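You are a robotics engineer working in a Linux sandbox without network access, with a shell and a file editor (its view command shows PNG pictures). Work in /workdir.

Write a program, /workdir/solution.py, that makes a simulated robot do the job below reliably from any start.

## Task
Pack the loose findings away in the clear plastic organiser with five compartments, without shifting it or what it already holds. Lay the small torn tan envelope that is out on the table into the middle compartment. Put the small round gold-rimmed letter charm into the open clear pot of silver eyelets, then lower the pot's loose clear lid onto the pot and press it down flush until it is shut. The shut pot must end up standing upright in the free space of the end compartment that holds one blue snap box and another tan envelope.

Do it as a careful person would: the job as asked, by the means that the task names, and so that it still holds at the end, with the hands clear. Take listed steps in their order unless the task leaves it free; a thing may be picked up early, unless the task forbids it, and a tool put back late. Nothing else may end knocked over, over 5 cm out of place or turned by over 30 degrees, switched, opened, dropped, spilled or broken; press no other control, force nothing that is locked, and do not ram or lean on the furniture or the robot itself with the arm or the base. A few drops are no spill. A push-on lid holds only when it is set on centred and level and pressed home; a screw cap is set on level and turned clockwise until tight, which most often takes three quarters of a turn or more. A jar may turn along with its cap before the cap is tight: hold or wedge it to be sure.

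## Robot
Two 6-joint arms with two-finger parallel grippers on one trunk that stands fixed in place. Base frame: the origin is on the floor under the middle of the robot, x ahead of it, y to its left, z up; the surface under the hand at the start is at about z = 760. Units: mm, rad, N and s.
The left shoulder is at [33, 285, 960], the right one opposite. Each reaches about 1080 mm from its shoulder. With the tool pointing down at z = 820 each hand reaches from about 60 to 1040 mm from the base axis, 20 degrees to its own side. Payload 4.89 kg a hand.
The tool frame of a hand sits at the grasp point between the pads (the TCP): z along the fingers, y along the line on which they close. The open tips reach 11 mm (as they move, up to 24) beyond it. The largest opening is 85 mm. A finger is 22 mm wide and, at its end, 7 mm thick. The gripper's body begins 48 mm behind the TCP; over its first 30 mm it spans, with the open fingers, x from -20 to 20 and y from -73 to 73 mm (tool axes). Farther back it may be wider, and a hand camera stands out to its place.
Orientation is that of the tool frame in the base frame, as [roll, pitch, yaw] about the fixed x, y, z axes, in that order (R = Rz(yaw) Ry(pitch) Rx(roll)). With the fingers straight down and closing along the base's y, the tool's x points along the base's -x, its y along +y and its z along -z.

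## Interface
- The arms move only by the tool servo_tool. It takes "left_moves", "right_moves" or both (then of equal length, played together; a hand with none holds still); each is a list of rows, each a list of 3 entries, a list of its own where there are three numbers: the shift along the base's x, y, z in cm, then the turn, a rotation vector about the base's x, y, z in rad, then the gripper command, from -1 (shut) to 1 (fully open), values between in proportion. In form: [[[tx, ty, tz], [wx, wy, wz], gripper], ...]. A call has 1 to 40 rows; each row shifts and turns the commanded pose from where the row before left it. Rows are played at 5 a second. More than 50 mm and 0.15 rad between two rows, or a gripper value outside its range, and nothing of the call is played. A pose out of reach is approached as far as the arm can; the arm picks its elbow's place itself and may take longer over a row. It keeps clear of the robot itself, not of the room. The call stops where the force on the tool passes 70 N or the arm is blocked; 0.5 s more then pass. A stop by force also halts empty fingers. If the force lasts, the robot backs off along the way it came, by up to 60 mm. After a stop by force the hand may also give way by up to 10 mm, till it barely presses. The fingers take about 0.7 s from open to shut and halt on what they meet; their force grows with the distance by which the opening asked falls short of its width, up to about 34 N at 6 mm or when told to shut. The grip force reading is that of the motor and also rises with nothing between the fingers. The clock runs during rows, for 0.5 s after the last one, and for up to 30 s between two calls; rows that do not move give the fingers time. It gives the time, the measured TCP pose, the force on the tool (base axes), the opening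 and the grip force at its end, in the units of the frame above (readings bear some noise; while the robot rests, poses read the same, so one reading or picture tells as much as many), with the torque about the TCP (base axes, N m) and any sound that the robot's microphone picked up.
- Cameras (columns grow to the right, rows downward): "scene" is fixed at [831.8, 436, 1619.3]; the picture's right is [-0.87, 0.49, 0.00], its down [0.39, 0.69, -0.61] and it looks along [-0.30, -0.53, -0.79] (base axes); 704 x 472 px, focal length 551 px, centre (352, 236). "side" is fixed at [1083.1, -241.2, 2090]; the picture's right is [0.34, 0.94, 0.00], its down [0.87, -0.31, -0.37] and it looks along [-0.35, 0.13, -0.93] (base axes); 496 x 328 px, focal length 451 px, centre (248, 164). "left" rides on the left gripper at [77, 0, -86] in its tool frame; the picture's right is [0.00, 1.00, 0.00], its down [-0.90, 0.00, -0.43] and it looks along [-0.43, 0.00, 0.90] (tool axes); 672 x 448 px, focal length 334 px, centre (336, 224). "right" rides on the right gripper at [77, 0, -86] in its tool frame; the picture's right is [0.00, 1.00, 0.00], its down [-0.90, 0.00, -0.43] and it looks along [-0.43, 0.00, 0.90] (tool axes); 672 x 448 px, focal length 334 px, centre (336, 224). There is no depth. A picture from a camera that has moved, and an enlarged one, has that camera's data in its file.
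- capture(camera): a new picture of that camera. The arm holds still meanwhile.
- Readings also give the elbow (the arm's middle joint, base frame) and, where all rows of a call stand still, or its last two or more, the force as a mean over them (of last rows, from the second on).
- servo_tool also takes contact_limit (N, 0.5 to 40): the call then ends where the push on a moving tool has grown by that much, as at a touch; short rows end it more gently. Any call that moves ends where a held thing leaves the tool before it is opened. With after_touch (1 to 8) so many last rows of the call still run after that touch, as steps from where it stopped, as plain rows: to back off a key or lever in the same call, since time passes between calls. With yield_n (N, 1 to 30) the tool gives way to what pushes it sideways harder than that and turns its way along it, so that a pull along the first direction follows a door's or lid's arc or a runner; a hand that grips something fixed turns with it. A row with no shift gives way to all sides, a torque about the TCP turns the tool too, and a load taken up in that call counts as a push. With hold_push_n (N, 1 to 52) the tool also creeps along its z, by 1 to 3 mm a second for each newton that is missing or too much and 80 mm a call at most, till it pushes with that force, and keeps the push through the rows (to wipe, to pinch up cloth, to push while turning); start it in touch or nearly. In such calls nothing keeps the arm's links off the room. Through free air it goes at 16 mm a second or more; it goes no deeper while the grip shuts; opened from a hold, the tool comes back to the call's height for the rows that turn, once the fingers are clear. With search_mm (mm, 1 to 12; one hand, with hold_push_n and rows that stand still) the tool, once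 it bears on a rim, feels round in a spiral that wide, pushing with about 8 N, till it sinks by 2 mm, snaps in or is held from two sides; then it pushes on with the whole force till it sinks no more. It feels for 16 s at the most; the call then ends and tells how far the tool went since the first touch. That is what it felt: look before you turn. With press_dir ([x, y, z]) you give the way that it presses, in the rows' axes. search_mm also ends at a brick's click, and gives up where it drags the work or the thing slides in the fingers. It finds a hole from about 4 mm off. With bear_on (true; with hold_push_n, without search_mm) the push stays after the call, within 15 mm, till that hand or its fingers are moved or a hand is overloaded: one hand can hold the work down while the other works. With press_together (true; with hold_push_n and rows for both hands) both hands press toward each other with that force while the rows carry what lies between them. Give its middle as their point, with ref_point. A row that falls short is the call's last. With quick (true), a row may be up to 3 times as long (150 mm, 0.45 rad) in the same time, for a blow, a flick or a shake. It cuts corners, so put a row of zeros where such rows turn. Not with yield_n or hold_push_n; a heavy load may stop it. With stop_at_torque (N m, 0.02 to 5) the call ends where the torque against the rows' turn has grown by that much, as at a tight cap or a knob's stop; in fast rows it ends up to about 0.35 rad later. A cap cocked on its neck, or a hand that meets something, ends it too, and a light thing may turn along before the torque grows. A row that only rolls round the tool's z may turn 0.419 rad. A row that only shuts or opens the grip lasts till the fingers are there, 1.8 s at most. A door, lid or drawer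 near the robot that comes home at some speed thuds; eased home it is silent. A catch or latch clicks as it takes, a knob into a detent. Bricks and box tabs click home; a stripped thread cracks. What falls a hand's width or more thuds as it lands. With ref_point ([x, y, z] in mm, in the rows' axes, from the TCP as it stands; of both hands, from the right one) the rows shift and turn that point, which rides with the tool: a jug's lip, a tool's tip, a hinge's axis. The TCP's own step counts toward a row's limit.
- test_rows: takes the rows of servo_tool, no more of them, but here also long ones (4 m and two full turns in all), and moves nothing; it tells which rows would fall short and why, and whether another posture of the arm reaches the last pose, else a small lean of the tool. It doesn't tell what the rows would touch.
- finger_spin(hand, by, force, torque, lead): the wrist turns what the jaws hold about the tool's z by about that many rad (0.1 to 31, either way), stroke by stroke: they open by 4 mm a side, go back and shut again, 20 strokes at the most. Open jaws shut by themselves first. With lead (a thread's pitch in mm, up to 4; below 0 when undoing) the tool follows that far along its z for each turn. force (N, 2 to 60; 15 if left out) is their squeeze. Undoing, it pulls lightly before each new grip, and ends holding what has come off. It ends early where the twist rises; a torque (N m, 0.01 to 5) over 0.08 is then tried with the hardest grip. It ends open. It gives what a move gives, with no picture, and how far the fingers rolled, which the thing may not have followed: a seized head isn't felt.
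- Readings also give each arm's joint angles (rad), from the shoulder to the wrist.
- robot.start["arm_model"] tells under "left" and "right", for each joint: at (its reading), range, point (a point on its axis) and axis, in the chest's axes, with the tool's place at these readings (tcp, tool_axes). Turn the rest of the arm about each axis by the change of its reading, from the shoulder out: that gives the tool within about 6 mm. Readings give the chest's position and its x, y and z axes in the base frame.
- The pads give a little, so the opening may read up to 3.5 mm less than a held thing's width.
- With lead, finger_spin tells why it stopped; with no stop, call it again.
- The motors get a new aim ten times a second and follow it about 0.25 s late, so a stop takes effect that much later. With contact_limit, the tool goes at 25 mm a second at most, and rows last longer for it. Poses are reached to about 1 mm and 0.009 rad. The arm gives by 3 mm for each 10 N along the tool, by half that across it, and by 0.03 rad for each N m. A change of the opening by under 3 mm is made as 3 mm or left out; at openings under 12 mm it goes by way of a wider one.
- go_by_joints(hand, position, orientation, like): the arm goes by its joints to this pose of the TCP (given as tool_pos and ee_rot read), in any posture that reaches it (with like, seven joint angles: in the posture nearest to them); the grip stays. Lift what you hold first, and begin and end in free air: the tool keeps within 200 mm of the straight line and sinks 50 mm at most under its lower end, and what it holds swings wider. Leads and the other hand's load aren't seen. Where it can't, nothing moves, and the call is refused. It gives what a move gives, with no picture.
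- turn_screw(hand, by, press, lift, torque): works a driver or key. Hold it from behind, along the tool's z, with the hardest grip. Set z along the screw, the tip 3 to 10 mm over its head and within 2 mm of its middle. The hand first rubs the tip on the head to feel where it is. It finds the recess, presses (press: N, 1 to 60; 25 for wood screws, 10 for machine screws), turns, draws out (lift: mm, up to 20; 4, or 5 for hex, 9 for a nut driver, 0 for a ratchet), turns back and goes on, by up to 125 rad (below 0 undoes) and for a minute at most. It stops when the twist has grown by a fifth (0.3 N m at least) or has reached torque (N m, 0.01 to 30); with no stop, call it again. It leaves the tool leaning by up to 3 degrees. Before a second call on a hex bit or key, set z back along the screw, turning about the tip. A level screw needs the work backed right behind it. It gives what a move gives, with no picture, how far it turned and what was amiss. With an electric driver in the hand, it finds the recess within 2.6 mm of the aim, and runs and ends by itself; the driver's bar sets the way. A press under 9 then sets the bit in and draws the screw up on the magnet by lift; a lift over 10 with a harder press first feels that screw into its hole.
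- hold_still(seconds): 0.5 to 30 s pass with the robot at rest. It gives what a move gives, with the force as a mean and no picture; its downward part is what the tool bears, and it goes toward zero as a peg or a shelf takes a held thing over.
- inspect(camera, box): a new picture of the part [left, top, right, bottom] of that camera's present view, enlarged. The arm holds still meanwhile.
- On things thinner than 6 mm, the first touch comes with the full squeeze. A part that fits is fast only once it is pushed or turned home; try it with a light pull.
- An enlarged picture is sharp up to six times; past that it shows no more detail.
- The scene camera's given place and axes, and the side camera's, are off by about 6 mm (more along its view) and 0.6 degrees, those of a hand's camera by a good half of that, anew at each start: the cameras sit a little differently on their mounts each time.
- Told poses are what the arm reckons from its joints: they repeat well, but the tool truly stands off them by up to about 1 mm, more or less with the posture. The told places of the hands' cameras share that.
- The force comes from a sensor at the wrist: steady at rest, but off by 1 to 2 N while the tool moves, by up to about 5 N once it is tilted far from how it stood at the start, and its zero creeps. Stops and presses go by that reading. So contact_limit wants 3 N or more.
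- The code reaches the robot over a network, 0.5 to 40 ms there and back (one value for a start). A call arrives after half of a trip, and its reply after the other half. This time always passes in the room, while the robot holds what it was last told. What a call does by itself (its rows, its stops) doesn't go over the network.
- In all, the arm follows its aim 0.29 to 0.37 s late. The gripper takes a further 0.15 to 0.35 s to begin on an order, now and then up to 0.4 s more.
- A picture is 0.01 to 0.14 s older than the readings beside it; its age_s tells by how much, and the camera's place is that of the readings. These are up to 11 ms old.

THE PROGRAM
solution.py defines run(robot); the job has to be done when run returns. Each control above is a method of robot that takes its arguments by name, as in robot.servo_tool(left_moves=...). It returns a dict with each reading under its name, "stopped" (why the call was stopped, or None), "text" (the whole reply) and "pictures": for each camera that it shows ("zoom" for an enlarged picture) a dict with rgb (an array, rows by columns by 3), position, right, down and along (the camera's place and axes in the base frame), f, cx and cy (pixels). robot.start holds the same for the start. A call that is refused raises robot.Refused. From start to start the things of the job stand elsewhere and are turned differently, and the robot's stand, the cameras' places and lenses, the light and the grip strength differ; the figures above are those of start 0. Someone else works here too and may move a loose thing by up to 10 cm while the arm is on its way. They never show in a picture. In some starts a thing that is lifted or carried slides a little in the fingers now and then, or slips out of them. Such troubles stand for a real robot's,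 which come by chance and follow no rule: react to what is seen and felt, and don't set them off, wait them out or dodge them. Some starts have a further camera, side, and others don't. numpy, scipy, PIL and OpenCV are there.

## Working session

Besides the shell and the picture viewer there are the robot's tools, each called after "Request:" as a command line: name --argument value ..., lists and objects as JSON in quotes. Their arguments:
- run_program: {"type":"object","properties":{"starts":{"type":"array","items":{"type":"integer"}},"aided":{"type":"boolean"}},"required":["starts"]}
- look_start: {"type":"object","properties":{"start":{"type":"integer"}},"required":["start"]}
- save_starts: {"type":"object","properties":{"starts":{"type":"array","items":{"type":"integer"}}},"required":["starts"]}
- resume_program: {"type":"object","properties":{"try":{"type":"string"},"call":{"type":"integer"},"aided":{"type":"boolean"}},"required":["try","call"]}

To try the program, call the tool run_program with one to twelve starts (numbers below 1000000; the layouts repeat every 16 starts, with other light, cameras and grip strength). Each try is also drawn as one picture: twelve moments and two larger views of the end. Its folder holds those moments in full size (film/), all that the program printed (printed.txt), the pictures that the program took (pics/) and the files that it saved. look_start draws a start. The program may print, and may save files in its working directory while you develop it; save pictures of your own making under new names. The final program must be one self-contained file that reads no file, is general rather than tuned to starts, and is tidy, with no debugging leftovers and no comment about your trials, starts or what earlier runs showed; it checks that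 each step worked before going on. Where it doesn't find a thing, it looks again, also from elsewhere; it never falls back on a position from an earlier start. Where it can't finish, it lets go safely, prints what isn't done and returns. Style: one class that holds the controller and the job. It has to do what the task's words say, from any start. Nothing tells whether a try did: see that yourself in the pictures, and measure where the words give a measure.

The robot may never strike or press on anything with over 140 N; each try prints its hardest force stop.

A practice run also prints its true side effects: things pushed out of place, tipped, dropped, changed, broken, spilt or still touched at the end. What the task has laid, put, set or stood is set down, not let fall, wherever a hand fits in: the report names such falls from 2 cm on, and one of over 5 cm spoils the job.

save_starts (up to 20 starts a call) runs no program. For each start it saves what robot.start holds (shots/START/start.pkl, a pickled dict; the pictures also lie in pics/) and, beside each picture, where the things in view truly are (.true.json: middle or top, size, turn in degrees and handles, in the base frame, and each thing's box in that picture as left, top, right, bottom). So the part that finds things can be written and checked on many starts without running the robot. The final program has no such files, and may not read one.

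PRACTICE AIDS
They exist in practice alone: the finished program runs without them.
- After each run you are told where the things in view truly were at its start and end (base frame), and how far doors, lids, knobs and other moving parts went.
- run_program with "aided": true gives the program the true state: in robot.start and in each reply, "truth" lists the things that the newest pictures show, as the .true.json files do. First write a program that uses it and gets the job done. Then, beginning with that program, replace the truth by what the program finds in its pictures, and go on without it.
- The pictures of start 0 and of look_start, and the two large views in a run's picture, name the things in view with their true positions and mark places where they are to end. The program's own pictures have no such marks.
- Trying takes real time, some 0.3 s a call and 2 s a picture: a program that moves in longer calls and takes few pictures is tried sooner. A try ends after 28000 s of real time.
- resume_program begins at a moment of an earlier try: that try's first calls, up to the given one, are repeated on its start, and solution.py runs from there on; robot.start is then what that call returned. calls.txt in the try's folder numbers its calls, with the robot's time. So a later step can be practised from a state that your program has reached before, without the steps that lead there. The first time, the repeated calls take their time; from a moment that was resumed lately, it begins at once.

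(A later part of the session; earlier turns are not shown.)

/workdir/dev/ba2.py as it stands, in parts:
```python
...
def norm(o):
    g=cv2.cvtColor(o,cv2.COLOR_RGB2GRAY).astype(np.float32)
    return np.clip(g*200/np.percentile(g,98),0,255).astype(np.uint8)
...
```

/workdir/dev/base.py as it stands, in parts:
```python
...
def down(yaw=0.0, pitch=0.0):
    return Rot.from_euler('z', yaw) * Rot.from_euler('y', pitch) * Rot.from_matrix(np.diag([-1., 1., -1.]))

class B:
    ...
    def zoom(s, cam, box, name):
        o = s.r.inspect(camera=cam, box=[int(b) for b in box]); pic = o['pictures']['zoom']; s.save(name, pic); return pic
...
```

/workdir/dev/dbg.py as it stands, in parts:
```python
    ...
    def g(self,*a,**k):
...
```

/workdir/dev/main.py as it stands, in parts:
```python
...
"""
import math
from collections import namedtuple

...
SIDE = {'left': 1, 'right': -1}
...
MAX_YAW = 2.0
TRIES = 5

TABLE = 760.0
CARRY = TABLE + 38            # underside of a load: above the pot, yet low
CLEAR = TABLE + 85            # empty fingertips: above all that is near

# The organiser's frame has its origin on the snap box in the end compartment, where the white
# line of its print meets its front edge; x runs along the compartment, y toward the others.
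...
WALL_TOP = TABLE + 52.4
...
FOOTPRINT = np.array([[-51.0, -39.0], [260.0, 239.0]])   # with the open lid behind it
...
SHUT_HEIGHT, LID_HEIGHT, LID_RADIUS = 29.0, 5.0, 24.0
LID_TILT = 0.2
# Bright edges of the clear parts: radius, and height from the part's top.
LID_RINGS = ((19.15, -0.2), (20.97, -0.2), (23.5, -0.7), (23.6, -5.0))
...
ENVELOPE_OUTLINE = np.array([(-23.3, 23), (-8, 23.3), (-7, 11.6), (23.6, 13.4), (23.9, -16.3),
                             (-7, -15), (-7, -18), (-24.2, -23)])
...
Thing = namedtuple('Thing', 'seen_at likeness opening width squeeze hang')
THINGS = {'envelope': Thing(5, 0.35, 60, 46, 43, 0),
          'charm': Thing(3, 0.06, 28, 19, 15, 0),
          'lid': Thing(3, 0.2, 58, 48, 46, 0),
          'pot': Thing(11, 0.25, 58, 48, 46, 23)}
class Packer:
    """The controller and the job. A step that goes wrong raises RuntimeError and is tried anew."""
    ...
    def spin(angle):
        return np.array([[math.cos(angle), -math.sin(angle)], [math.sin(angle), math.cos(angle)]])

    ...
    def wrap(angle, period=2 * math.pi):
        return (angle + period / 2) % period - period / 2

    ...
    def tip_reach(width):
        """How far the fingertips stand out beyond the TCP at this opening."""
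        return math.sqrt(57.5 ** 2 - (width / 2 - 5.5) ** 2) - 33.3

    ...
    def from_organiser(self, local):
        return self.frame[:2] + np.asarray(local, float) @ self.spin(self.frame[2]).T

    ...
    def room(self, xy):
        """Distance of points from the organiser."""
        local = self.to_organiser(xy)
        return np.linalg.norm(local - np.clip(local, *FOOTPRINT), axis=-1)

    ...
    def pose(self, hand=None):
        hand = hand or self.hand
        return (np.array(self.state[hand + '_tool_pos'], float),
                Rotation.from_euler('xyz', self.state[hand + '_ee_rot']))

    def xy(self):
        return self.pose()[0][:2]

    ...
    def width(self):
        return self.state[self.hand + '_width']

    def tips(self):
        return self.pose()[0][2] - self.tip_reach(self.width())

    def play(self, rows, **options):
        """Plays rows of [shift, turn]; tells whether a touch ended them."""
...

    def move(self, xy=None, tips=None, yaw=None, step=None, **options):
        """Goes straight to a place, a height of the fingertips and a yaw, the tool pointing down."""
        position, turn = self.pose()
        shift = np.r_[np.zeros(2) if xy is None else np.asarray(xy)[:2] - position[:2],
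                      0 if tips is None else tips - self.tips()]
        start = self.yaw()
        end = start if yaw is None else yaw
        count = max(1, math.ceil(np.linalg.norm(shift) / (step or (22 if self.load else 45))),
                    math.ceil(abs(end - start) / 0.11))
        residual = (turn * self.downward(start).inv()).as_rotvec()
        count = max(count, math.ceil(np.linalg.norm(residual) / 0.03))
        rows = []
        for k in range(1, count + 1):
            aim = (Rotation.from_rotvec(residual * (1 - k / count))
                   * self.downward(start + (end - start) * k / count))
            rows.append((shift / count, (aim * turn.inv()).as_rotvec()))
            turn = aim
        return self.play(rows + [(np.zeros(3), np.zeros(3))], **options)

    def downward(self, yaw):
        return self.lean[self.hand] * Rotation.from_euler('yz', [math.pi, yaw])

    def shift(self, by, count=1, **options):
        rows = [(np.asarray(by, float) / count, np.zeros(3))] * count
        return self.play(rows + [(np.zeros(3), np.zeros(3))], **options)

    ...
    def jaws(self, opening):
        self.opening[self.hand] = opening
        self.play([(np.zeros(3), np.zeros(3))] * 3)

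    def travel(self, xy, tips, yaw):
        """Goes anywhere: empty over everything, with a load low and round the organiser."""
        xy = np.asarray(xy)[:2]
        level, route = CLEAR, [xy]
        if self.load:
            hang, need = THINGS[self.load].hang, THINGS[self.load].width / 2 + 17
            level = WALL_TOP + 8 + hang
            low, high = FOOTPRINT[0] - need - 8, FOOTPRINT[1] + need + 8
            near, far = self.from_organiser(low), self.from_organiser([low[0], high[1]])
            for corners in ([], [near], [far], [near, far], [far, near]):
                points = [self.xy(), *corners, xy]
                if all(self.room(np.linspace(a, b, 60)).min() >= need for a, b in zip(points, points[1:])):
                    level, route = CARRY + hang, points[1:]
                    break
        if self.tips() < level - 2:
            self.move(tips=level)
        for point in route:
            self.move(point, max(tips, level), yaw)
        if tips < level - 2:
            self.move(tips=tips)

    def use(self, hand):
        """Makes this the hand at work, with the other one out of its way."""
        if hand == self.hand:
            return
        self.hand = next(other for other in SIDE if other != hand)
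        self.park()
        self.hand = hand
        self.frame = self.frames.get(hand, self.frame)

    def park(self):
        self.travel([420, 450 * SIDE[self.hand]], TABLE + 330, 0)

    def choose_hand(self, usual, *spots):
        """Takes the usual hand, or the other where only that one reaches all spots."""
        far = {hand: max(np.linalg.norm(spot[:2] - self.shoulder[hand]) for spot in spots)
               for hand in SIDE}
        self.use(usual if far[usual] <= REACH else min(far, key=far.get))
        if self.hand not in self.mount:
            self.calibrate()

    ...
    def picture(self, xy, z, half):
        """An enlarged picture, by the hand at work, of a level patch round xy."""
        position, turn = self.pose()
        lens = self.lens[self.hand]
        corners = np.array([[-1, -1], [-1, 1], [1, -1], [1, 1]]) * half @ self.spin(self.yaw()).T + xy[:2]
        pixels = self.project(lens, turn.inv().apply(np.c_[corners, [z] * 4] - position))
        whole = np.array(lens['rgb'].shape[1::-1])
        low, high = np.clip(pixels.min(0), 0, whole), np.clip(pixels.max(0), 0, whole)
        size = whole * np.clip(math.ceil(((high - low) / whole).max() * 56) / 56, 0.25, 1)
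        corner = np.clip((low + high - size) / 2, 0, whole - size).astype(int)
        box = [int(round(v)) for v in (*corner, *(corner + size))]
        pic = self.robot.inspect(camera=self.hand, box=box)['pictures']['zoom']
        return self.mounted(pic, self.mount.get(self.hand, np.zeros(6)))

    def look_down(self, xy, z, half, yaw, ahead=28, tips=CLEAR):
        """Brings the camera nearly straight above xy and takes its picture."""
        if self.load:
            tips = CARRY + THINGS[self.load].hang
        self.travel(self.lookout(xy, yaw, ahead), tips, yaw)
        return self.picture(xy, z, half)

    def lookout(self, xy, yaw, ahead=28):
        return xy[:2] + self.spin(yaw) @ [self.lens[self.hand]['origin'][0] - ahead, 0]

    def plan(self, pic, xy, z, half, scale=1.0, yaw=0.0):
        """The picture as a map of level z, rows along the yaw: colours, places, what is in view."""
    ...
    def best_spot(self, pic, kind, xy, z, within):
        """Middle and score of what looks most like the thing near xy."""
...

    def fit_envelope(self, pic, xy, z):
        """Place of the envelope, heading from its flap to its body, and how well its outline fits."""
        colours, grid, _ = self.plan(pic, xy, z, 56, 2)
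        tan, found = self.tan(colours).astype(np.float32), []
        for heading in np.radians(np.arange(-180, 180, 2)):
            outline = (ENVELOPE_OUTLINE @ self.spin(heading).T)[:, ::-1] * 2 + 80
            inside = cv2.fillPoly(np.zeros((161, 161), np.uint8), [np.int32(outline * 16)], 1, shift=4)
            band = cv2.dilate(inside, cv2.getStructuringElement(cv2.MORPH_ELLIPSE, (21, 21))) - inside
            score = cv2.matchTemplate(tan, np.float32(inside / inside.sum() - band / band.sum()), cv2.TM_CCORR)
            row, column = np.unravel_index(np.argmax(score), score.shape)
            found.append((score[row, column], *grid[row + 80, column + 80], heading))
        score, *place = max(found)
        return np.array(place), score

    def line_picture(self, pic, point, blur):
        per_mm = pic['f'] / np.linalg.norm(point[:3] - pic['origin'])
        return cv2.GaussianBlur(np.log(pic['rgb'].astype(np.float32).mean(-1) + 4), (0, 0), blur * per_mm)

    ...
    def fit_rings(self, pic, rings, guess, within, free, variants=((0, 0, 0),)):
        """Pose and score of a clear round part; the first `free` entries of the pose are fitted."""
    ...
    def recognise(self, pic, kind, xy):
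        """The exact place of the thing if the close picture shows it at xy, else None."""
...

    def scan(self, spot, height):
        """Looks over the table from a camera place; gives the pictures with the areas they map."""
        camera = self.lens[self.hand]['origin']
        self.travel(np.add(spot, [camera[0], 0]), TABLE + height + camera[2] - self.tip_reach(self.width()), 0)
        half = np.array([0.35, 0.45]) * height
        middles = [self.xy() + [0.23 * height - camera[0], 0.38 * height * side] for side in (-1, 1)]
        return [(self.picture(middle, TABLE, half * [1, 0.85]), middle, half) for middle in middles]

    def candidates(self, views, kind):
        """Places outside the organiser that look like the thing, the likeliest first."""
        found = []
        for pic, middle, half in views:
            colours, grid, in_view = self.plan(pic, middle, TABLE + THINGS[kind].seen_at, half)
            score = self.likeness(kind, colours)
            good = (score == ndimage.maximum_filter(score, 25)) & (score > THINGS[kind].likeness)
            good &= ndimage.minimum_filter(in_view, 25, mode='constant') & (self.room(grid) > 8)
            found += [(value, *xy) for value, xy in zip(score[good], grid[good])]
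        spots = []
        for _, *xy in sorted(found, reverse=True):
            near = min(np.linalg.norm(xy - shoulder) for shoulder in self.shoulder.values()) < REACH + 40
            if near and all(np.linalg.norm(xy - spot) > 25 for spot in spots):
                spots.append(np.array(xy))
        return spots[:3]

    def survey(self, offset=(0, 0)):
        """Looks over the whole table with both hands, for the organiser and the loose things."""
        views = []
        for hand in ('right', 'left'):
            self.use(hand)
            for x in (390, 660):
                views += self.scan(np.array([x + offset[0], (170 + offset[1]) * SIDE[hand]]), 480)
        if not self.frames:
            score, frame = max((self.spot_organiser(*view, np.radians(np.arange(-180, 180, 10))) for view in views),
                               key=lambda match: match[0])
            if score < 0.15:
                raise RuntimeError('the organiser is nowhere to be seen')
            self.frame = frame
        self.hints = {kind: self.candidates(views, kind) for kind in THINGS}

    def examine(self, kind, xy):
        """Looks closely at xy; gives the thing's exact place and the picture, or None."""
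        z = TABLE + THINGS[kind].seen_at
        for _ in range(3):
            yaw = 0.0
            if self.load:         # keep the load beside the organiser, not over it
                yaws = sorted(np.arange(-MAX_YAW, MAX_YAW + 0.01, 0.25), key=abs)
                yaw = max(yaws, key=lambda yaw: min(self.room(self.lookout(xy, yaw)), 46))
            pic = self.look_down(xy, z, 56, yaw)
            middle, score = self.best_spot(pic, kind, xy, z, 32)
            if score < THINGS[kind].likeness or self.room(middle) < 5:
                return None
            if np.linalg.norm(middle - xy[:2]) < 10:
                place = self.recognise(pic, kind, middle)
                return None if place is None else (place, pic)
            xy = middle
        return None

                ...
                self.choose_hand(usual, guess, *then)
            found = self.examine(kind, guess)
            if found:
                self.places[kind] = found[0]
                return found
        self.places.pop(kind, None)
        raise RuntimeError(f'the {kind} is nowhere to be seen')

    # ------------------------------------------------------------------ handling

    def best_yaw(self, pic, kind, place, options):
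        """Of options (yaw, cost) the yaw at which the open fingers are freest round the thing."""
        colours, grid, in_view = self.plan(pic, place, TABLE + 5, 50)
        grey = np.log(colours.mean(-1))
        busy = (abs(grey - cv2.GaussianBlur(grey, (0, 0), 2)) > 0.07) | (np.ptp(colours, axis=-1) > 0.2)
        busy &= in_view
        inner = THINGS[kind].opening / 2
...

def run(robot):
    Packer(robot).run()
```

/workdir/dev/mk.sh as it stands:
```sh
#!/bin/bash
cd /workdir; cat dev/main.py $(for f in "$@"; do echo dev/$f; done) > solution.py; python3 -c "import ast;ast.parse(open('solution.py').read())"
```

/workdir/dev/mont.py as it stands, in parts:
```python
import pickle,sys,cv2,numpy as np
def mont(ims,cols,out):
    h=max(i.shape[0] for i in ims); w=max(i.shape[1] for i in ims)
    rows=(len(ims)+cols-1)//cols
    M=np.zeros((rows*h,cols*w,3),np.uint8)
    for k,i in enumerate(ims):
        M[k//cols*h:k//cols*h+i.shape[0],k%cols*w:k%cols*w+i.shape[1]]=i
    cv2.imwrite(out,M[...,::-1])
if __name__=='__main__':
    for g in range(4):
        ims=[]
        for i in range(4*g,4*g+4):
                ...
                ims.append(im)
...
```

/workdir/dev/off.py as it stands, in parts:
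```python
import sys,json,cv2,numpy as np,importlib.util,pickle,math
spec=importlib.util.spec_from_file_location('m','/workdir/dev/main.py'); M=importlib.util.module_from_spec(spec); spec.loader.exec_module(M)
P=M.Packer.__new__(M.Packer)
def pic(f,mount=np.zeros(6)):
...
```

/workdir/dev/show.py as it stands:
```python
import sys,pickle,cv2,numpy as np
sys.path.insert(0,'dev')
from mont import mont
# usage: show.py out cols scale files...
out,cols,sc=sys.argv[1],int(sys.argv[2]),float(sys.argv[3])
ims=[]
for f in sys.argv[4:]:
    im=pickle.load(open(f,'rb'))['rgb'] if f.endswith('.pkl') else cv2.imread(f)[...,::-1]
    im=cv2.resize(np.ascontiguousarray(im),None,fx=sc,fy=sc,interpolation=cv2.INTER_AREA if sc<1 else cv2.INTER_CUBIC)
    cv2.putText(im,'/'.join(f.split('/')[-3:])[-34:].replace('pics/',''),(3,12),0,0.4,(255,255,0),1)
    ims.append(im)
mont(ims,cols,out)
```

```bash
cd /workdir && awk '$2>60 && $2<143 && $4=="inspect"' runs/019_start2/calls.txt | tr '\n' ';'; ls runs/019_start2/pics/*zoom.png | sed -n 16,24p | xargs -n1 basename | tr '\n' ' '; python3 dev/show.py /tmp/a.png 3 0.7 $(ls runs/019_start2/pics/*zoom.png | sed -n 17,22p); awk '$2>80 && $2<89' runs/019_start2/calls.txt | tr '\n' ';'
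```

```text
30 64.1 s inspect;32 66.5 s inspect;34 69.7 s inspect;47 92.4 s inspect;49 93.5 s inspect;60 112.6 s inspect;72 134.4 s inspect;74 136.1 s inspect;78 141.5 s inspect;039_zoom.png 042_zoom.png 059_zoom.png 061_zoom.png 075_zoom.png 089_zoom.png 092_zoom.png 096_zoom.png 103_zoom.png 40 81.2 s servo_tool;41 82.2 s servo_tool;42 84.6 s servo_tool;43 86.2 s servo_tool;44 88.2 s servo_tool;
```

View /tmp/a.png

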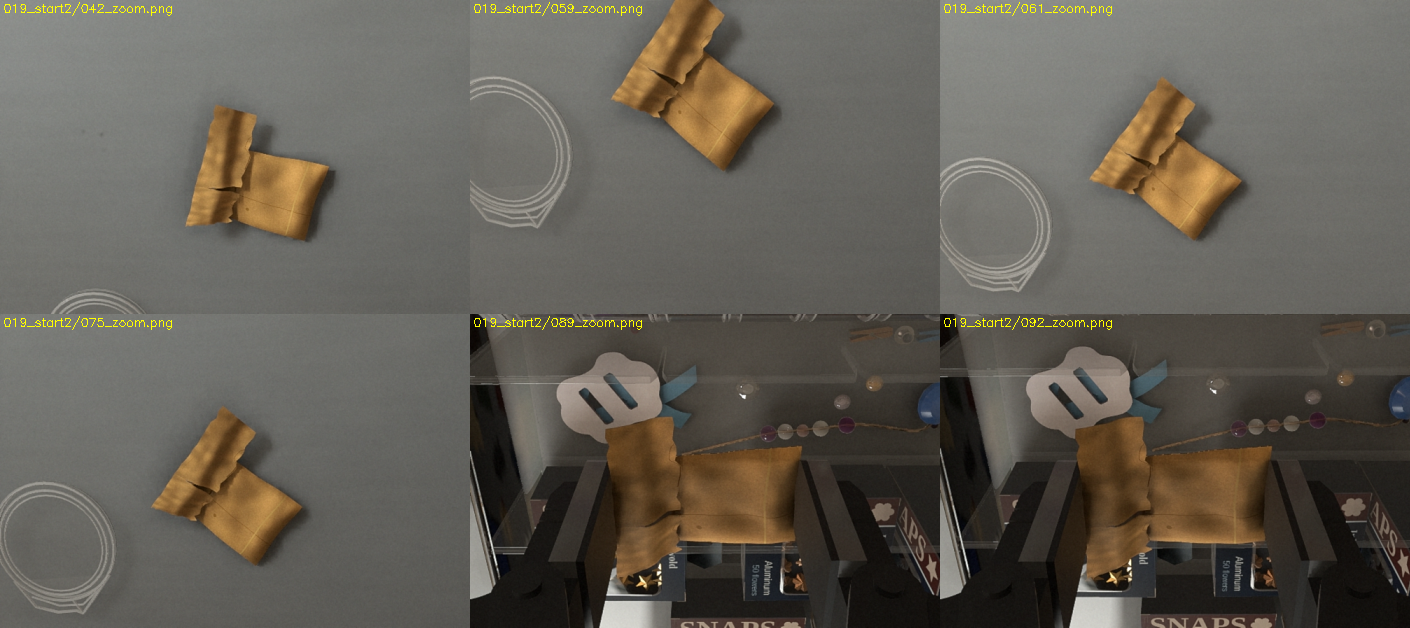

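```bash
cd /workdir && python3 - <<'E'
s=open('dev/x1.py').read()
s=s[:s.index('def run(robot)')]
open('dev/x0.py','w').write(s)
E
cat > dev/x1.py <<'E'
def run(robot):
    p=X(robot,'left',43,None); c=p.xy().copy(); z=p.tips()
    for w in (42,41,39,0):
        p.load=None; p.jaws(56); p.move(c,z+1.2); p.jaws(w); p.load='envelope'; a=(p.width(),p.state['left_finger_force'],p.state['left_force'][2])
        try:
            p.move(tips=785,step=10)
            for k in range(4):
                p.move(c+[0,120]); p.move(c)
            b=(p.width(),p.state['left_finger_force']); t=tr(p,'torn')
            p.move(tips=z+0.5,step=5)
            print(w,a,b,t)
        except RuntimeError as e:
            print(w,a,e,p.state['clock']); break
    p.load=None; p.jaws(56); p.move(tips=850)
E
dev/mk.sh x0.py x1.py
```

```text
(no output)
```

Request:
resume_program --try "019_start2" --call 42 --aided true

```text
start 2: the program ran to its end; ended at 96 s after 8 calls; force stops 0; side effects: none; picture: runs/020_start2/film.png
truly, at the start (base frame, mm): torn envelope middle [482.0, 39.0, 765.0], turned 165.0 degrees; organiser third bay top [748.0, 49.0, 762.0], turned -90.0 degrees; letter charm middle [437.0, -176.0, 761.0], turned 97.0 degrees; eyelet pot middle [415.0, -224.0, 773.0], turned 90.0 degrees; organiser fifth bay top [748.0, -59.0, 762.0], turned -90.0 degrees; eyelet dish middle [750.0, -480.0, 772.0], turned -90.0 degrees; brass button middle [686.0, 175.0, 774.0], turned -70.0 degrees; navy button middle [687.0, 161.0, 774.0], turned -70.0 degrees; gem jar lid middle [679.0, 103.0, 782.0], turned -90.0 degrees; green button middle [699.0, 182.0, 774.0], turned -70.0 degrees; purple gem jar middle [692.0, 103.0, 782.0], turned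 -90.0 degrees; maroon button middle [710.0, 182.0, 774.0], turned -70.0 degrees; setting mat middle [730.0, -285.0, 761.0], turned -88.0 degrees; cream button middle [711.0, 162.0, 774.0], turned -70.0 degrees; brad box middle [699.0, 162.0, 767.0], turned -90.0 degrees; black button middle [721.0, 182.0, 773.0], turned -70.0 degrees
truly, at the end (base frame, mm): torn envelope middle [481.0, 153.0, 765.0], turned 168.0 degrees; organiser third bay top [748.0, 49.0, 762.0], turned -90.0 degrees; letter charm middle [437.0, -176.0, 761.0], turned 97.0 degrees; eyelet pot middle [415.0, -224.0, 773.0], turned 90.0 degrees; organiser fifth bay top [748.0, -59.0, 762.0], turned -90.0 degrees; eyelet pot lid middle [553.0, -30.0, 762.0], turned -90.0 degrees; gem jar lid middle [679.0, 103.0, 782.0], turned -90.0 degrees; navy button middle [687.0, 161.0, 774.0], turned -70.0 degrees; purple gem jar middle [692.0, 103.0, 782.0], turned -90.0 degrees; brass button middle [686.0, 175.0, 774.0], turned -70.0 degrees; brad box middle [699.0, 162.0, 767.0], turned -90.0 degrees; green button middle [699.0, 182.0, 774.0], turned -70.0 degrees; topaz gem jar middle [712.0, 103.0, 782.0], turned -90.0 degrees; cream button middle [711.0, 162.0, 774.0], turned -70.0 degrees; ribbon slide middle [707.0, 48.0, 763.0], turned -90.0 degrees; maroon button middle [710.0, 182.0, 774.0], turned -70.0 degrees
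truly, parts that move: press lever turns from -48 (shut) to 1 (open) degrees: -48 at the start, -48 to -48 on the way, -48 at the end; yellow setter grip slides from 0 (shut) to 40 (open) mm: -0 at the start, -0 to -0 on the way, -0 at the end; organiser lid turns from 0 (shut) to 144 (open) degrees: 144.1 at the start, 144.1 to 144.1 on the way, 144.1 at the end; red setter grip slides from 0 (shut) to 40 (open) mm: -0 at the start, -0 to -0 on the way, -0 at the end; teal setter grip slides from 0 (shut) to 40 (open) mm: -0 at the start, -0 to -0 on the way, -0 at the end
42 (46.5, 9.1, 2.7) the envelope slipped out of the fingers 93.5
```

```bash
cd /workdir && cat > dev/x1.py <<'E'
def run(robot):
    p=X(robot,'left',43,None); c=p.xy().copy(); z=p.tips()
    def T():
        o=p.robot.capture(camera=p.hand); t=[t for t in o['truth'] if 'torn' in t['name']][0]; return t
    for w in (40,0,41,43):
        p.load=None; p.jaws(58); p.move(tips=800); t=T(); c=np.array(t['centre'][:2]); yaw=p.wrap(math.radians(t['yaw']),math.pi)
        p.move(c,800,yaw); p.move(c,z+1.8,step=10); p.jaws(w); p.load='envelope'; log=[(p.width(),p.state['left_finger_force'],p.state['left_force'][2])]
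        try:
            p.move(tips=785,step=10)
            for k in range(6):
                t=T(); log.append((p.width(),p.state['left_finger_force'],round(t['foot_top_z'][0]-p.tips(),1),t['tilt']))
                p.move(c+[0,100*(1-k%2)])
            p.move(tips=z+0.5,step=5)
            print(w,log)
        except RuntimeError as e:
            print(w,log,'SLIP')
    p.load=None; p.jaws(56); p.move(tips=850)
E
dev/mk.sh x0.py x1.py
```

```text
(no output)
```

Request:
resume_program --try "019_start2" --call 42 --aided true

```text
start 2: the program ran to its end; ended at 127 s after 36 calls; force stops 0; side effects: none; picture: runs/021_start2/film.png
truly, at the start (base frame, mm): torn envelope middle [482.0, 39.0, 765.0], turned 165.0 degrees; organiser third bay top [748.0, 49.0, 762.0], turned -90.0 degrees; letter charm middle [437.0, -176.0, 761.0], turned 97.0 degrees; eyelet pot middle [415.0, -224.0, 773.0], turned 90.0 degrees; organiser fifth bay top [748.0, -59.0, 762.0], turned -90.0 degrees; eyelet dish middle [750.0, -480.0, 772.0], turned -90.0 degrees; brass button middle [686.0, 175.0, 774.0], turned -70.0 degrees; navy button middle [687.0, 161.0, 774.0], turned -70.0 degrees; gem jar lid middle [679.0, 103.0, 782.0], turned -90.0 degrees; green button middle [699.0, 182.0, 774.0], turned -70.0 degrees; purple gem jar middle [692.0, 103.0, 782.0], turned -90.0 degrees; maroon button middle [710.0, 182.0, 774.0], turned -70.0 degrees; setting mat middle [730.0, -285.0, 761.0], turned -88.0 degrees; cream button middle [711.0, 162.0, 774.0], turned -70.0 degrees; brad box middle [699.0, 162.0, 767.0], turned -90.0 degrees; black button middle [721.0, 182.0, 773.0], turned -70.0 degrees
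truly, at the end (base frame, mm): torn envelope middle [489.0, 206.0, 762.0], turned 168.0 degrees; organiser third bay top [748.0, 49.0, 762.0], turned -90.0 degrees; letter charm middle [437.0, -176.0, 761.0], turned 97.0 degrees; eyelet pot middle [415.0, -224.0, 773.0], turned 90.0 degrees; organiser fifth bay top [748.0, -59.0, 762.0], turned -90.0 degrees; brass button middle [686.0, 175.0, 774.0], turned -70.0 degrees; navy button middle [687.0, 161.0, 774.0], turned -70.0 degrees; green button middle [699.0, 182.0, 774.0], turned -70.0 degrees; gem jar lid middle [679.0, 103.0, 782.0], turned -90.0 degrees; brad box middle [699.0, 162.0, 767.0], turned -90.0 degrees; maroon button middle [710.0, 182.0, 774.0], turned -70.0 degrees; cream button middle [711.0, 162.0, 774.0], turned -70.0 degrees; purple gem jar middle [692.0, 103.0, 782.0], turned -90.0 degrees; black button middle [721.0, 182.0, 773.0], turned -70.0 degrees; topaz gem jar middle [712.0, 103.0, 782.0], turned -90.0 degrees; eyelet pot lid middle [553.0, -30.0, 762.0], turned -90.0 degrees
40 [(45.9, 13.9, 0.5), (45.9, 13.4, np.float64(-1.0), 0), (45.9, 13.9, np.float64(-0.4), 1)] SLIP
0 [(45.6, 24.9, 0.8), (45.6, 24.6, np.float64(-1.4), 0)] SLIP
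41 [(42.9, 4.2, 4.3)] SLIP
43 [(44.1, 1.9, 3.0)] SLIP
```

```bash
cd /workdir && grep -E "jaws 43|pick env" runs/019_start1/log.txt | cut -c1-120; t=$(grep -m1 "jaws 43" runs/019_start1/log.txt | cut -ds -f1); awk -v t=$t '$2>t-1 && $2<t+1' runs/019_start1/calls.txt; cat > dev/x1.py <<'E'
def run(robot):
    p=X(robot,'left',43,'envelope'); c=p.xy().copy(); z=p.tips()
    def T():
        o=p.robot.capture(camera=p.hand); t=[t for t in o['truth'] if 'torn' in t['name']][0]; return t
    log=[]
    try:
        p.move(tips=785,step=10)
        for k in range(24):
            if k%3==0: t=T(); log.append((p.width(),p.state['left_finger_force'],float(round(t['foot_top_z'][0]-p.tips(),1)),t['tilt']))
            p.move(c+[0,100*(1-k%2)])
        p.move(tips=z+0.5,step=5)
        print(log)
    except RuntimeError as e:
        print(log,'SLIP')
    p.load=None; p.jaws(56); p.move(tips=850)
E
dev/mk.sh x0.py x1.py
```

```text
82s jaws 43 -> None [489.70 112.40] 760.31 w 45.90 12.20 F 0.30 
84s pick envelope [489.59 112.35 1.75] 0.17 -> None
42 82.3 s servo_tool
```

Request:
resume_program --try "019_start1" --call 42 --aided true

```text
start 1: the program ran to its end; ended at 114 s after 23 calls; force stops 0; side effects: none; picture: runs/022_start1/film.png
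truly, at the start (base frame, mm): torn envelope middle [489.0, 112.0, 765.0], turned -169.0 degrees; organiser third bay top [798.0, 99.0, 762.0], turned -90.0 degrees; letter charm middle [458.0, -351.0, 761.0], turned 69.0 degrees; eyelet pot middle [669.0, -41.0, 773.0], turned -94.0 degrees; organiser fifth bay top [798.0, -9.0, 762.0], turned -90.0 degrees; gem jar lid middle [729.0, 153.0, 782.0], turned -90.0 degrees; eyelet pot lid middle [603.0, 20.0, 762.0], turned -90.0 degrees; purple gem jar middle [742.0, 153.0, 782.0], turned -90.0 degrees; jet button middle [728.0, 233.0, 773.0], turned -70.0 degrees; navy button middle [737.0, 211.0, 774.0], turned -70.0 degrees; brass button middle [736.0, 225.0, 774.0], turned -70.0 degrees; topaz gem jar middle [762.0, 153.0, 782.0], turned -90.0 degrees; green button middle [749.0, 232.0, 774.0], turned -70.0 degrees; cream button middle [761.0, 212.0, 774.0], turned -70.0 degrees; brad box middle [749.0, 212.0, 767.0], turned -90.0 degrees; maroon button middle [760.0, 232.0, 774.0], turned -70.0 degrees
truly, at the end (base frame, mm): torn envelope middle [489.0, 206.0, 765.0], turned -168.0 degrees; organiser third bay top [798.0, 99.0, 762.0], turned -90.0 degrees; letter charm middle [458.0, -351.0, 761.0], turned 69.0 degrees; eyelet pot middle [669.0, -41.0, 773.0], turned -94.0 degrees; organiser fifth bay top [798.0, -9.0, 762.0], turned -90.0 degrees; eyelet pot lid middle [603.0, 20.0, 762.0], turned -90.0 degrees; jet button middle [728.0, 233.0, 773.0], turned -70.0 degrees; gem jar lid middle [729.0, 153.0, 782.0], turned -90.0 degrees; brass button middle [736.0, 225.0, 774.0], turned -70.0 degrees; navy button middle [737.0, 211.0, 774.0], turned -70.0 degrees; green button middle [749.0, 232.0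, 774.0], turned -70.0 degrees; purple gem jar middle [742.0, 153.0, 782.0], turned -90.0 degrees; brad box middle [749.0, 212.0, 767.0], turned -90.0 degrees; maroon button middle [760.0, 232.0, 774.0], turned -70.0 degrees; cream button middle [761.0, 212.0, 774.0], turned -70.0 degrees; topaz gem jar middle [762.0, 153.0, 782.0], turned -90.0 degrees
truly, parts that move: yellow setter grip slides from 0 (shut) to 40 (open) mm: -0 at the start, -0 to -0 on the way, -0 at the end; teal setter grip slides from 0 (shut) to 40 (open) mm: -0 at the start, -0 to -0 on the way, -0 at the end; red setter grip slides from 0 (shut) to 40 (open) mm: -0 at the start, -0 to -0 on the way, -0 at the end; organiser lid turns from 0 (shut) to 144 (open) degrees: 144.1 at the start, 144.1 to 144.1 on the way, 144.1 at the end
[(45.9, 13.2, -0.3, 1), (45.9, 13.1, -0.3, 1), (45.9, 12.6, -0.3, 0), (45.9, 12.2, -0.5, 1), (45.9, 12.4, -0.3, 0)] SLIP
```

```bash
cd /workdir && cat > dev/x1.py <<'E'
def run(robot):
    p=Packer(robot); p.frame=np.array([900.,0,0]); out=open('log.txt','w')
    def T(name,cam=None):
        for cam in ([cam] if cam else [])+['scene',p.hand]:
            for t in p.robot.capture(camera=cam)['truth']:
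                if t['name']==name: return t
    p.use('left')
    for mode in 'BCA':
      for rep in range(2):
        p.load=None; p.move(tips=max(p.tips(),850)); t=T('torn envelope')
        if t is None or t['tilt']>20: print(mode,'lost',t,file=out); break
        c=np.array(t['centre'][:2]); h=math.radians(t['yaw']-90); d=np.array([math.cos(h),math.sin(h)])
        off,yaw,wo,w,wc={'A':(0,h+math.pi/2,60,46,42),'B':(8,h,42,29,25),'C':(-10,h,58,43,39)}[mode]
        THINGS['envelope']=Thing(5,0,wo,w,wc,0); c=c+off*d; yaw=p.wrap(yaw,math.pi); log=[]
        p.jaws(wo); p.move(c,830,yaw); p.move(c,765,step=10); p.shift([0,0,-10],10,contact_limit=3); p.shift([0,0,p.tip_reach(w)-p.tip_reach(wo)-0.3]); z=p.tips()
        p.jaws(wc); log.append((p.width(),p.state['left_finger_force'],p.state['left_force'][2])); p.load='envelope'; t0=p.state['clock']
        way=np.array([0,-60.]) if c[1]>150 else np.array([0,60.])
        try:
            p.move(tips=775,step=10)
            for k in range(18):
                if k%3==0: t=T('torn envelope','left'); log.append((float(round(t['foot_top_z'][0]-p.tips(),1)),t['tilt']))
                p.move(c+way*(1-k%2))
            p.move(tips=z+0.5,step=5); r='ok'
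        except RuntimeError as e: r='SLIP'
        print(mode,r,round(p.state['clock']-t0),log,file=out,flush=True)
        p.load=None; p.jaws(wo)
    p.move(tips=850)
E
dev/mk.sh x1.py
```

```text
(no output)
```

Request:
run_program --starts '[2,1]' --aided true

```text
start 2: the program ran to its end; ended at 148 s after 116 calls; force stops 0; side effects: none; picture: runs/023_start2/film.png
truly, at the start (base frame, mm): torn envelope middle [482.0, 39.0, 765.0], turned 165.0 degrees; organiser third bay top [748.0, 49.0, 762.0], turned -90.0 degrees; letter charm middle [437.0, -176.0, 761.0], turned 97.0 degrees; eyelet pot middle [415.0, -224.0, 773.0], turned 90.0 degrees; organiser fifth bay top [748.0, -59.0, 762.0], turned -90.0 degrees; eyelet dish middle [750.0, -480.0, 772.0], turned -90.0 degrees; brass button middle [686.0, 175.0, 774.0], turned -70.0 degrees; navy button middle [687.0, 161.0, 774.0], turned -70.0 degrees; gem jar lid middle [679.0, 103.0, 782.0], turned -90.0 degrees; green button middle [699.0, 182.0, 774.0], turned -70.0 degrees; purple gem jar middle [692.0, 103.0, 782.0], turned -90.0 degrees; maroon button middle [710.0, 182.0, 774.0], turned -70.0 degrees; setting mat middle [730.0, -285.0, 761.0], turned -88.0 degrees; cream button middle [711.0, 162.0, 774.0], turned -70.0 degrees; brad box middle [699.0, 162.0, 767.0], turned -90.0 degrees; black button middle [721.0, 182.0, 773.0], turned -70.0 degrees
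truly, at the end (base frame, mm): torn envelope middle [477.0, 122.0, 765.0], turned 159.0 degrees; organiser third bay top [748.0, 49.0, 762.0], turned -90.0 degrees; letter charm middle [437.0, -176.0, 761.0], turned 97.0 degrees; eyelet pot middle [415.0, -224.0, 773.0], turned 90.0 degrees; organiser fifth bay top [748.0, -59.0, 762.0], turned -90.0 degrees; brass button middle [686.0, 175.0, 774.0], turned -70.0 degrees; navy button middle [687.0, 161.0, 774.0], turned -70.0 degrees; gem jar lid middle [679.0, 103.0, 782.0], turned -90.0 degrees; green button middle [699.0, 182.0, 774.0], turned -70.0 degrees; eyelet pot lid middle [553.0, -30.0, 762.0], turned -90.0 degrees; brad box middle [699.0, 162.0, 767.0], turned -90.0 degrees; purple gem jar middle [692.0, 103.0, 782.0], turned -90.0 degrees; maroon button middle [710.0, 182.0, 774.0], turned -70.0 degrees; cream button middle [711.0, 162.0, 774.0], turned -70.0 degrees; black button middle [721.0, 182.0, 773.0], turned -70.0 degrees; topaz gem jar middle [712.0, 103.0, 782.0], turned -90.0 degrees

start 1: the program ran to its end; ended at 241 s after 201 calls; force stops 0; side effects: none; picture: runs/023_start1/film.png
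truly, at the start (base frame, mm): torn envelope middle [489.0, 112.0, 765.0], turned -169.0 degrees; organiser third bay top [798.0, 99.0, 762.0], turned -90.0 degrees; letter charm middle [458.0, -351.0, 761.0], turned 69.0 degrees; eyelet pot middle [669.0, -41.0, 773.0], turned -94.0 degrees; organiser fifth bay top [798.0, -9.0, 762.0], turned -90.0 degrees; gem jar lid middle [729.0, 153.0, 782.0], turned -90.0 degrees; eyelet pot lid middle [603.0, 20.0, 762.0], turned -90.0 degrees; purple gem jar middle [742.0, 153.0, 782.0], turned -90.0 degrees; jet button middle [728.0, 233.0, 773.0], turned -70.0 degrees; navy button middle [737.0, 211.0, 774.0], turned -70.0 degrees; brass button middle [736.0, 225.0, 774.0], turned -70.0 degrees; topaz gem jar middle [762.0, 153.0, 782.0], turned -90.0 degrees; green button middle [749.0, 232.0, 774.0], turned -70.0 degrees; cream button middle [761.0, 212.0, 774.0], turned -70.0 degrees; brad box middle [749.0, 212.0, 767.0], turned -90.0 degrees; maroon button middle [760.0, 232.0, 774.0], turned -70.0 degrees
truly, at the end (base frame, mm): torn envelope middle [490.0, 158.0, 765.0], turned -168.0 degrees; organiser third bay top [798.0, 99.0, 762.0], turned -90.0 degrees; letter charm middle [458.0, -351.0, 761.0], turned 69.0 degrees; eyelet pot middle [669.0, -41.0, 773.0], turned -94.0 degrees; organiser fifth bay top [798.0, -9.0, 762.0], turned -90.0 degrees; eyelet pot lid middle [603.0, 20.0, 762.0], turned -90.0 degrees; gem jar lid middle [729.0, 153.0, 782.0], turned -90.0 degrees; jet button middle [728.0, 233.0, 773.0], turned -70.0 degrees; navy button middle [737.0, 211.0, 774.0], turned -70.0 degrees; purple gem jar middle [742.0, 153.0, 782.0], turned -90.0 degrees; brass button middle [736.0, 225.0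, 774.0], turned -70.0 degrees; brad box middle [749.0, 212.0, 767.0], turned -90.0 degrees; green button middle [749.0, 232.0, 774.0], turned -70.0 degrees; ribbon slide middle [757.0, 98.0, 763.0], turned -90.0 degrees; topaz gem jar middle [762.0, 153.0, 782.0], turned -90.0 degrees; cream button middle [761.0, 212.0, 774.0], turned -70.0 degrees
```

```bash
cd /workdir && tail -n 20 runs/023_start*/log.txt | cut -c1-200
```

```text
==> runs/023_start1/log.txt <==
B ok 28 [(28.5, 18.1, 2.4), (-0.3, 3), (-1.1, 3), (-0.6, 3), (-0.9, 3), (-1.4, 4), (-1.0, 3)]
B ok 28 [(28.8, 19.7, 0.8), (-0.4, 0), (-0.6, 0), (-0.7, 1), (-1.0, 0), (-0.3, 0), (-0.9, 0)]
C ok 28 [(42.3, 18.0, -0.1), (-0.5, 0), (-0.7, 0), (-0.8, 0), (-0.5, 0), (0.1, 0), (-0.5, 0)]
C ok 29 [(42.0, 16.1, 2.3), (-0.2, 3), (-0.2, 3), (-0.4, 3), (-1.1, 3), (-0.1, 3), (-0.4, 3)]
A SLIP 15 [(45.9, 16.0, 3.0), (-0.1, 0), (-0.0, 0), (-0.7, 0), (-0.2, 0)]
A ok 29 [(45.9, 16.6, 0.7), (-0.4, 0), (-0.7, 0), (-0.8, 0), (-0.3, 1), (-0.6, 0), (-0.4, 0)]

==> runs/023_start2/log.txt <==
B SLIP 2 [(29.1, 8.9, 0.3), (-0.7, 1)]
B SLIP 4 [(29.1, 9.0, 0.2), (-0.6, 0)]
C ok 29 [(42.9, 8.7, 1.2), (-1.0, 1), (-7.6, 7), (-8.0, 7), (-7.5, 8), (-7.5, 8), (-7.5, 8)]
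C SLIP 13 [(41.7, 6.2, 2.5), (-0.5, 1), (-0.7, 1), (-0.8, 1)]
A SLIP 13 [(45.9, 9.3, 0.5), (-0.4, 0), (-0.3, 0), (-1.5, 1)]
A SLIP 2 [(45.9, 9.0, -0.1), (-0.2, 0)]
```

```bash
cd /workdir
python3 - <<'E'
import sys,re,glob; sys.path.insert(0,'/workdir/dev')
from off import *
for s in (0,1,2):
    d=f'/workdir/runs/019_start{s}'; L=open(d+'/log.txt').read()
    m=[float(x) for x in re.search(r'calibrate -> None right \[(.*?)\]',L).group(1).split()]
    pots=[[float(x) for x in g.split()[:2]] for g in re.findall(r'locate pot right.*?-> \(\[(.*?nan)\]',L)]
    pot=np.array(pots[-1])
    for f in sorted(glob.glob(d+'/pics/*zoom.png')):
        p=pic(f,m); 
        dd=p['origin'][:2]-pot
        if 65<np.linalg.norm(dd)<90 and p['origin'][2]<915:
            r,sc=P.fit_rings(p,M.RIM_RING,np.r_[pot,786.7],4,2); r2,sc2=P.fit_rings(p,M.RIM_RING,np.r_[pot+[0,12],786.7],4,2)
            print(s,f[-12:],p['origin'][2].round(),(r[:2]-pot).round(1),round(sc,2),'off',round(sc2,2))
E
```

```text
0 136_zoom.png 908.0 [-1.6 -0.1] 0.54 off 0.18
1 130_zoom.png 897.0 [-0.9  1.2] 0.31 off 0.18
1 154_zoom.png 904.0 [-2.3 -0.7] 0.49 off 0.1
2 140_zoom.png 901.0 [-2.  -0.3] 0.53 off 0.15
2 163_zoom.png 908.0 [-2.4 -0.2] 0.72 off 0.09
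```

```bash
cd /workdir && python3 - <<'E'
s=open('dev/main.py').read()
def rep(a,b,new):
    global s
    i=s.index(a); j=s.index(b,i) if b else len(s); s=s[:i]+new+s[j:]
def sub(a,b):
    global s
    assert s.count(a)==1,(s.count(a),a); s=s.replace(a,b)

sub("TRIES = 5","TRIES = 12")
sub("CLEAR = TABLE + 85            # empty fingertips: above all that is near\n","CLEAR = TABLE + 85            # empty fingertips: above all that is near\nHIGH = TABLE + 380            # and above all that is on the table\n")
sub("LID_TILT = 0.2\n","LID_TILT = 0.2                # as it is hooked over the rim\nPOT_TILT = 0.06               # as it is let into its space, its foot away from the snap box\n")
sub("""          'charm': Thing(3,""","""          'overturned envelope': Thing(5, 0.35, 44, 29, 26, 0),
          'charm': Thing(3,""") if False else None

rep("    def move(self","    def downward",'''    def rows_to(self, legs, step):
        """Rows of straight legs (xy, fingertip height, yaw; None stays), the tool pointing down."""
        turn, rows = self.pose()[1], []
        here = np.r_[self.xy(), self.tips(), self.yaw()]
        for xy, tips, yaw in legs:
            there = np.r_[here[:2] if xy is None else xy[:2], here[2] if tips is None else tips,
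                          here[3] if yaw is None else yaw]
            way, residual = there - here, (turn * self.downward(here[3]).inv()).as_rotvec()
            count = math.ceil(max(np.linalg.norm(way[:3]) / step, abs(way[3]) / 0.11,
                                  np.linalg.norm(residual) / 0.03, 1))
            for share in np.arange(1, count + 1) / count:
                aim = Rotation.from_rotvec(residual * (1 - share)) * self.downward(here[3] + way[3] * share)
                rows.append((way[:3] / count, (aim * turn.inv()).as_rotvec()))
                turn = aim
            rows.append(REST)
            here = there
        return rows

    def move(self, xy=None, tips=None, yaw=None, step=30, **options):
        return self.play(self.rows_to([(xy, tips, yaw)], step), **options)

''')
sub("        return self.play(rows + [(np.zeros(3), np.zeros(3))], **options)\n\n    def settle","        return self.play(rows + [REST], **options)\n\n    def settle")
sub("self.play([(np.zeros(3), np.zeros(3))] * 3)","self.play([REST] * 3)")
sub("TRIES = 12\n","TRIES = 12\nREST = (np.zeros(3), np.zeros(3))\n")
rep("    def travel(","    def use(",'''    def travel(self, xy, tips, yaw):
        """Goes up, across and down: empty over everything, with a load low and round the organiser."""
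        xy = np.asarray(xy)[:2]
        level, route = max(CLEAR, self.tips(), tips), [xy]
        if self.load:
            hang, need = THINGS[self.load].hang, THINGS[self.load].width / 2 + 17
            level = max(tips, WALL_TOP + 8 + hang)
            low, high = FOOTPRINT[0] - need - 8, FOOTPRINT[1] + need + 8
            near, far = self.from_organiser(low), self.from_organiser([low[0], high[1]])
            for corners in ([], [near], [far], [near, far], [far, near]):
                points = [self.xy(), *corners, xy]
                if all(self.room(np.linspace(a, b, 60)).min() >= need for a, b in zip(points, points[1:])):
                    level, route = max(tips, CARRY + hang), points[1:]
                    break
        legs = [(None, level, None)] * int(self.tips() < level - 2) + [(point, level, yaw) for point in route]
        legs += [(None, tips, None)] * int(tips < level - 2)
        self.play(self.rows_to(legs, 30 if self.load else 45))

''')
sub("self.travel([420, 450 * SIDE[self.hand]], TABLE + 330, 0)","self.travel([420, 450 * SIDE[self.hand]], HIGH - 50, 0)")
sub("/ 56, 0.25, 1)","/ 56, 1 / 5.6, 1)")
sub("""        if self.load:
            tips = CARRY + THINGS[self.load].hang
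        self.travel(self.lookout(xy, yaw, ahead), tips, yaw)""","""        self.travel(self.lookout(xy, yaw, ahead), tips, yaw)""")

rep("    def fit_envelope(","    def line_picture",'''    def fit_envelope(self, pic, xy, z):
        """The envelope's place, its heading from flap to body, its face (-1: overturned); the score."""
        colours, grid, _ = self.plan(pic, xy, z, 56, 2)
        tan, found = self.tan(colours).astype(np.float32), []
        for heading, face in itertools.product(np.radians(np.arange(-180, 180, 2)), (1, -1)):
            outline = (ENVELOPE_OUTLINE * [1, face] @ self.spin(heading).T)[:, ::-1] * 2 + 80
            inside = cv2.fillPoly(np.zeros((161, 161), np.uint8), [np.int32(outline * 16)], 1, shift=4)
            band = cv2.dilate(inside, cv2.getStructuringElement(cv2.MORPH_ELLIPSE, (21, 21))) - inside
            score = cv2.matchTemplate(tan, np.float32(inside / inside.sum() - band / band.sum()), cv2.TM_CCORR)
            row, column = np.unravel_index(np.argmax(score), score.shape)
            found.append((score[row, column], *grid[row + 80, column + 80], heading, face))
        score, *place = max(found)
        return np.array(place), score

''')
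sub("import math\n","import itertools\nimport math\n")

rep("    def scan(","    def candidates",'''    def scan(self, xy):
        """Looks over the table from high up; gives the pictures with the areas that they map."""
        self.travel(xy, HIGH, 0)
        middles = [self.xy() + [35, 180 * side] for side in (-1, 1)]
        return [(self.picture(middle, TABLE, np.array([170, 185])), middle, (170, 215)) for middle in middles]

''')
sub("""            for x in (390, 660):
                views += self.scan(np.array([x + offset[0], (170 + offset[1]) * SIDE[hand]]), 480)""","""            for x in (465, 735):
                views += self.scan([x + offset[0], (170 + offset[1]) * SIDE[hand]])""")
rep("    def examine(","    # ------------------------------------------------------------------ handling",'''    def examine(self, kind, xy, tips):
        """Looks round xy from this height; gives the thing's exact place and the picture, or None."""
        z = TABLE + THINGS[kind].seen_at
        for within in (50, 25, 25):
            yaw = 0.0
            if self.load:         # keep the load beside the organiser, not over it
                yaws = sorted(np.arange(-MAX_YAW, MAX_YAW + 0.01, 0.25), key=abs)
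                yaw = max(yaws, key=lambda yaw: min(self.room(self.lookout(xy, yaw)), 46))
            pic = self.look_down(xy, z, 72 if tips < HIGH else 60, yaw, tips=tips)
            middle, score = self.best_spot(pic, kind, xy, z, within)
            if score < THINGS[kind].likeness or self.room(middle) < 5:
                return None
            if np.linalg.norm(middle - xy[:2]) < 12:
                place = self.recognise(pic, kind, middle)
                return None if place is None else (place, pic)
            xy = middle
        return None

    def guesses(self, kind):
        """Where to look for a thing, and from how high: at its last place, round that, all over."""
        if kind in self.places:
            last = self.places[kind][:2]
            around = [last + self.spin(angle) @ [80, 0] for angle in np.arange(6) * math.pi / 3]
            low = CARRY + THINGS[self.load].hang if self.load else CLEAR
            yield from ((spot, low) for spot in [last, *around] if spot is last or self.room(spot) > 0)
        else:
            yield from ((spot, HIGH) for spot in self.hints[kind])
        if not self.load:
            for offset in ((0, 0), (-50, 110)):
                self.survey(offset)
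                yield from ((spot, HIGH) for spot in self.hints[kind])

    def locate(self, kind, usual, *then):
        """Finds a thing, with a hand that also reaches the spots where it is to go."""
        for guess, tips in self.guesses(kind):
            if not self.load:
                self.choose_hand(usual, guess, *then)
            found = self.examine(kind, guess, tips)
            if found and tips == HIGH:
                found = self.examine(kind, found[0], CLEAR)
            if found:
                self.places[kind] = found[0]
                return found
        self.places.pop(kind, None)
        raise RuntimeError(f'the {kind} is nowhere to be seen')

''')
open('dev/main.py','w').write(s)
E
grep -n "def best_yaw" dev/main.py
```

```text
605:    def best_yaw(self, pic, kind, place, options):
```

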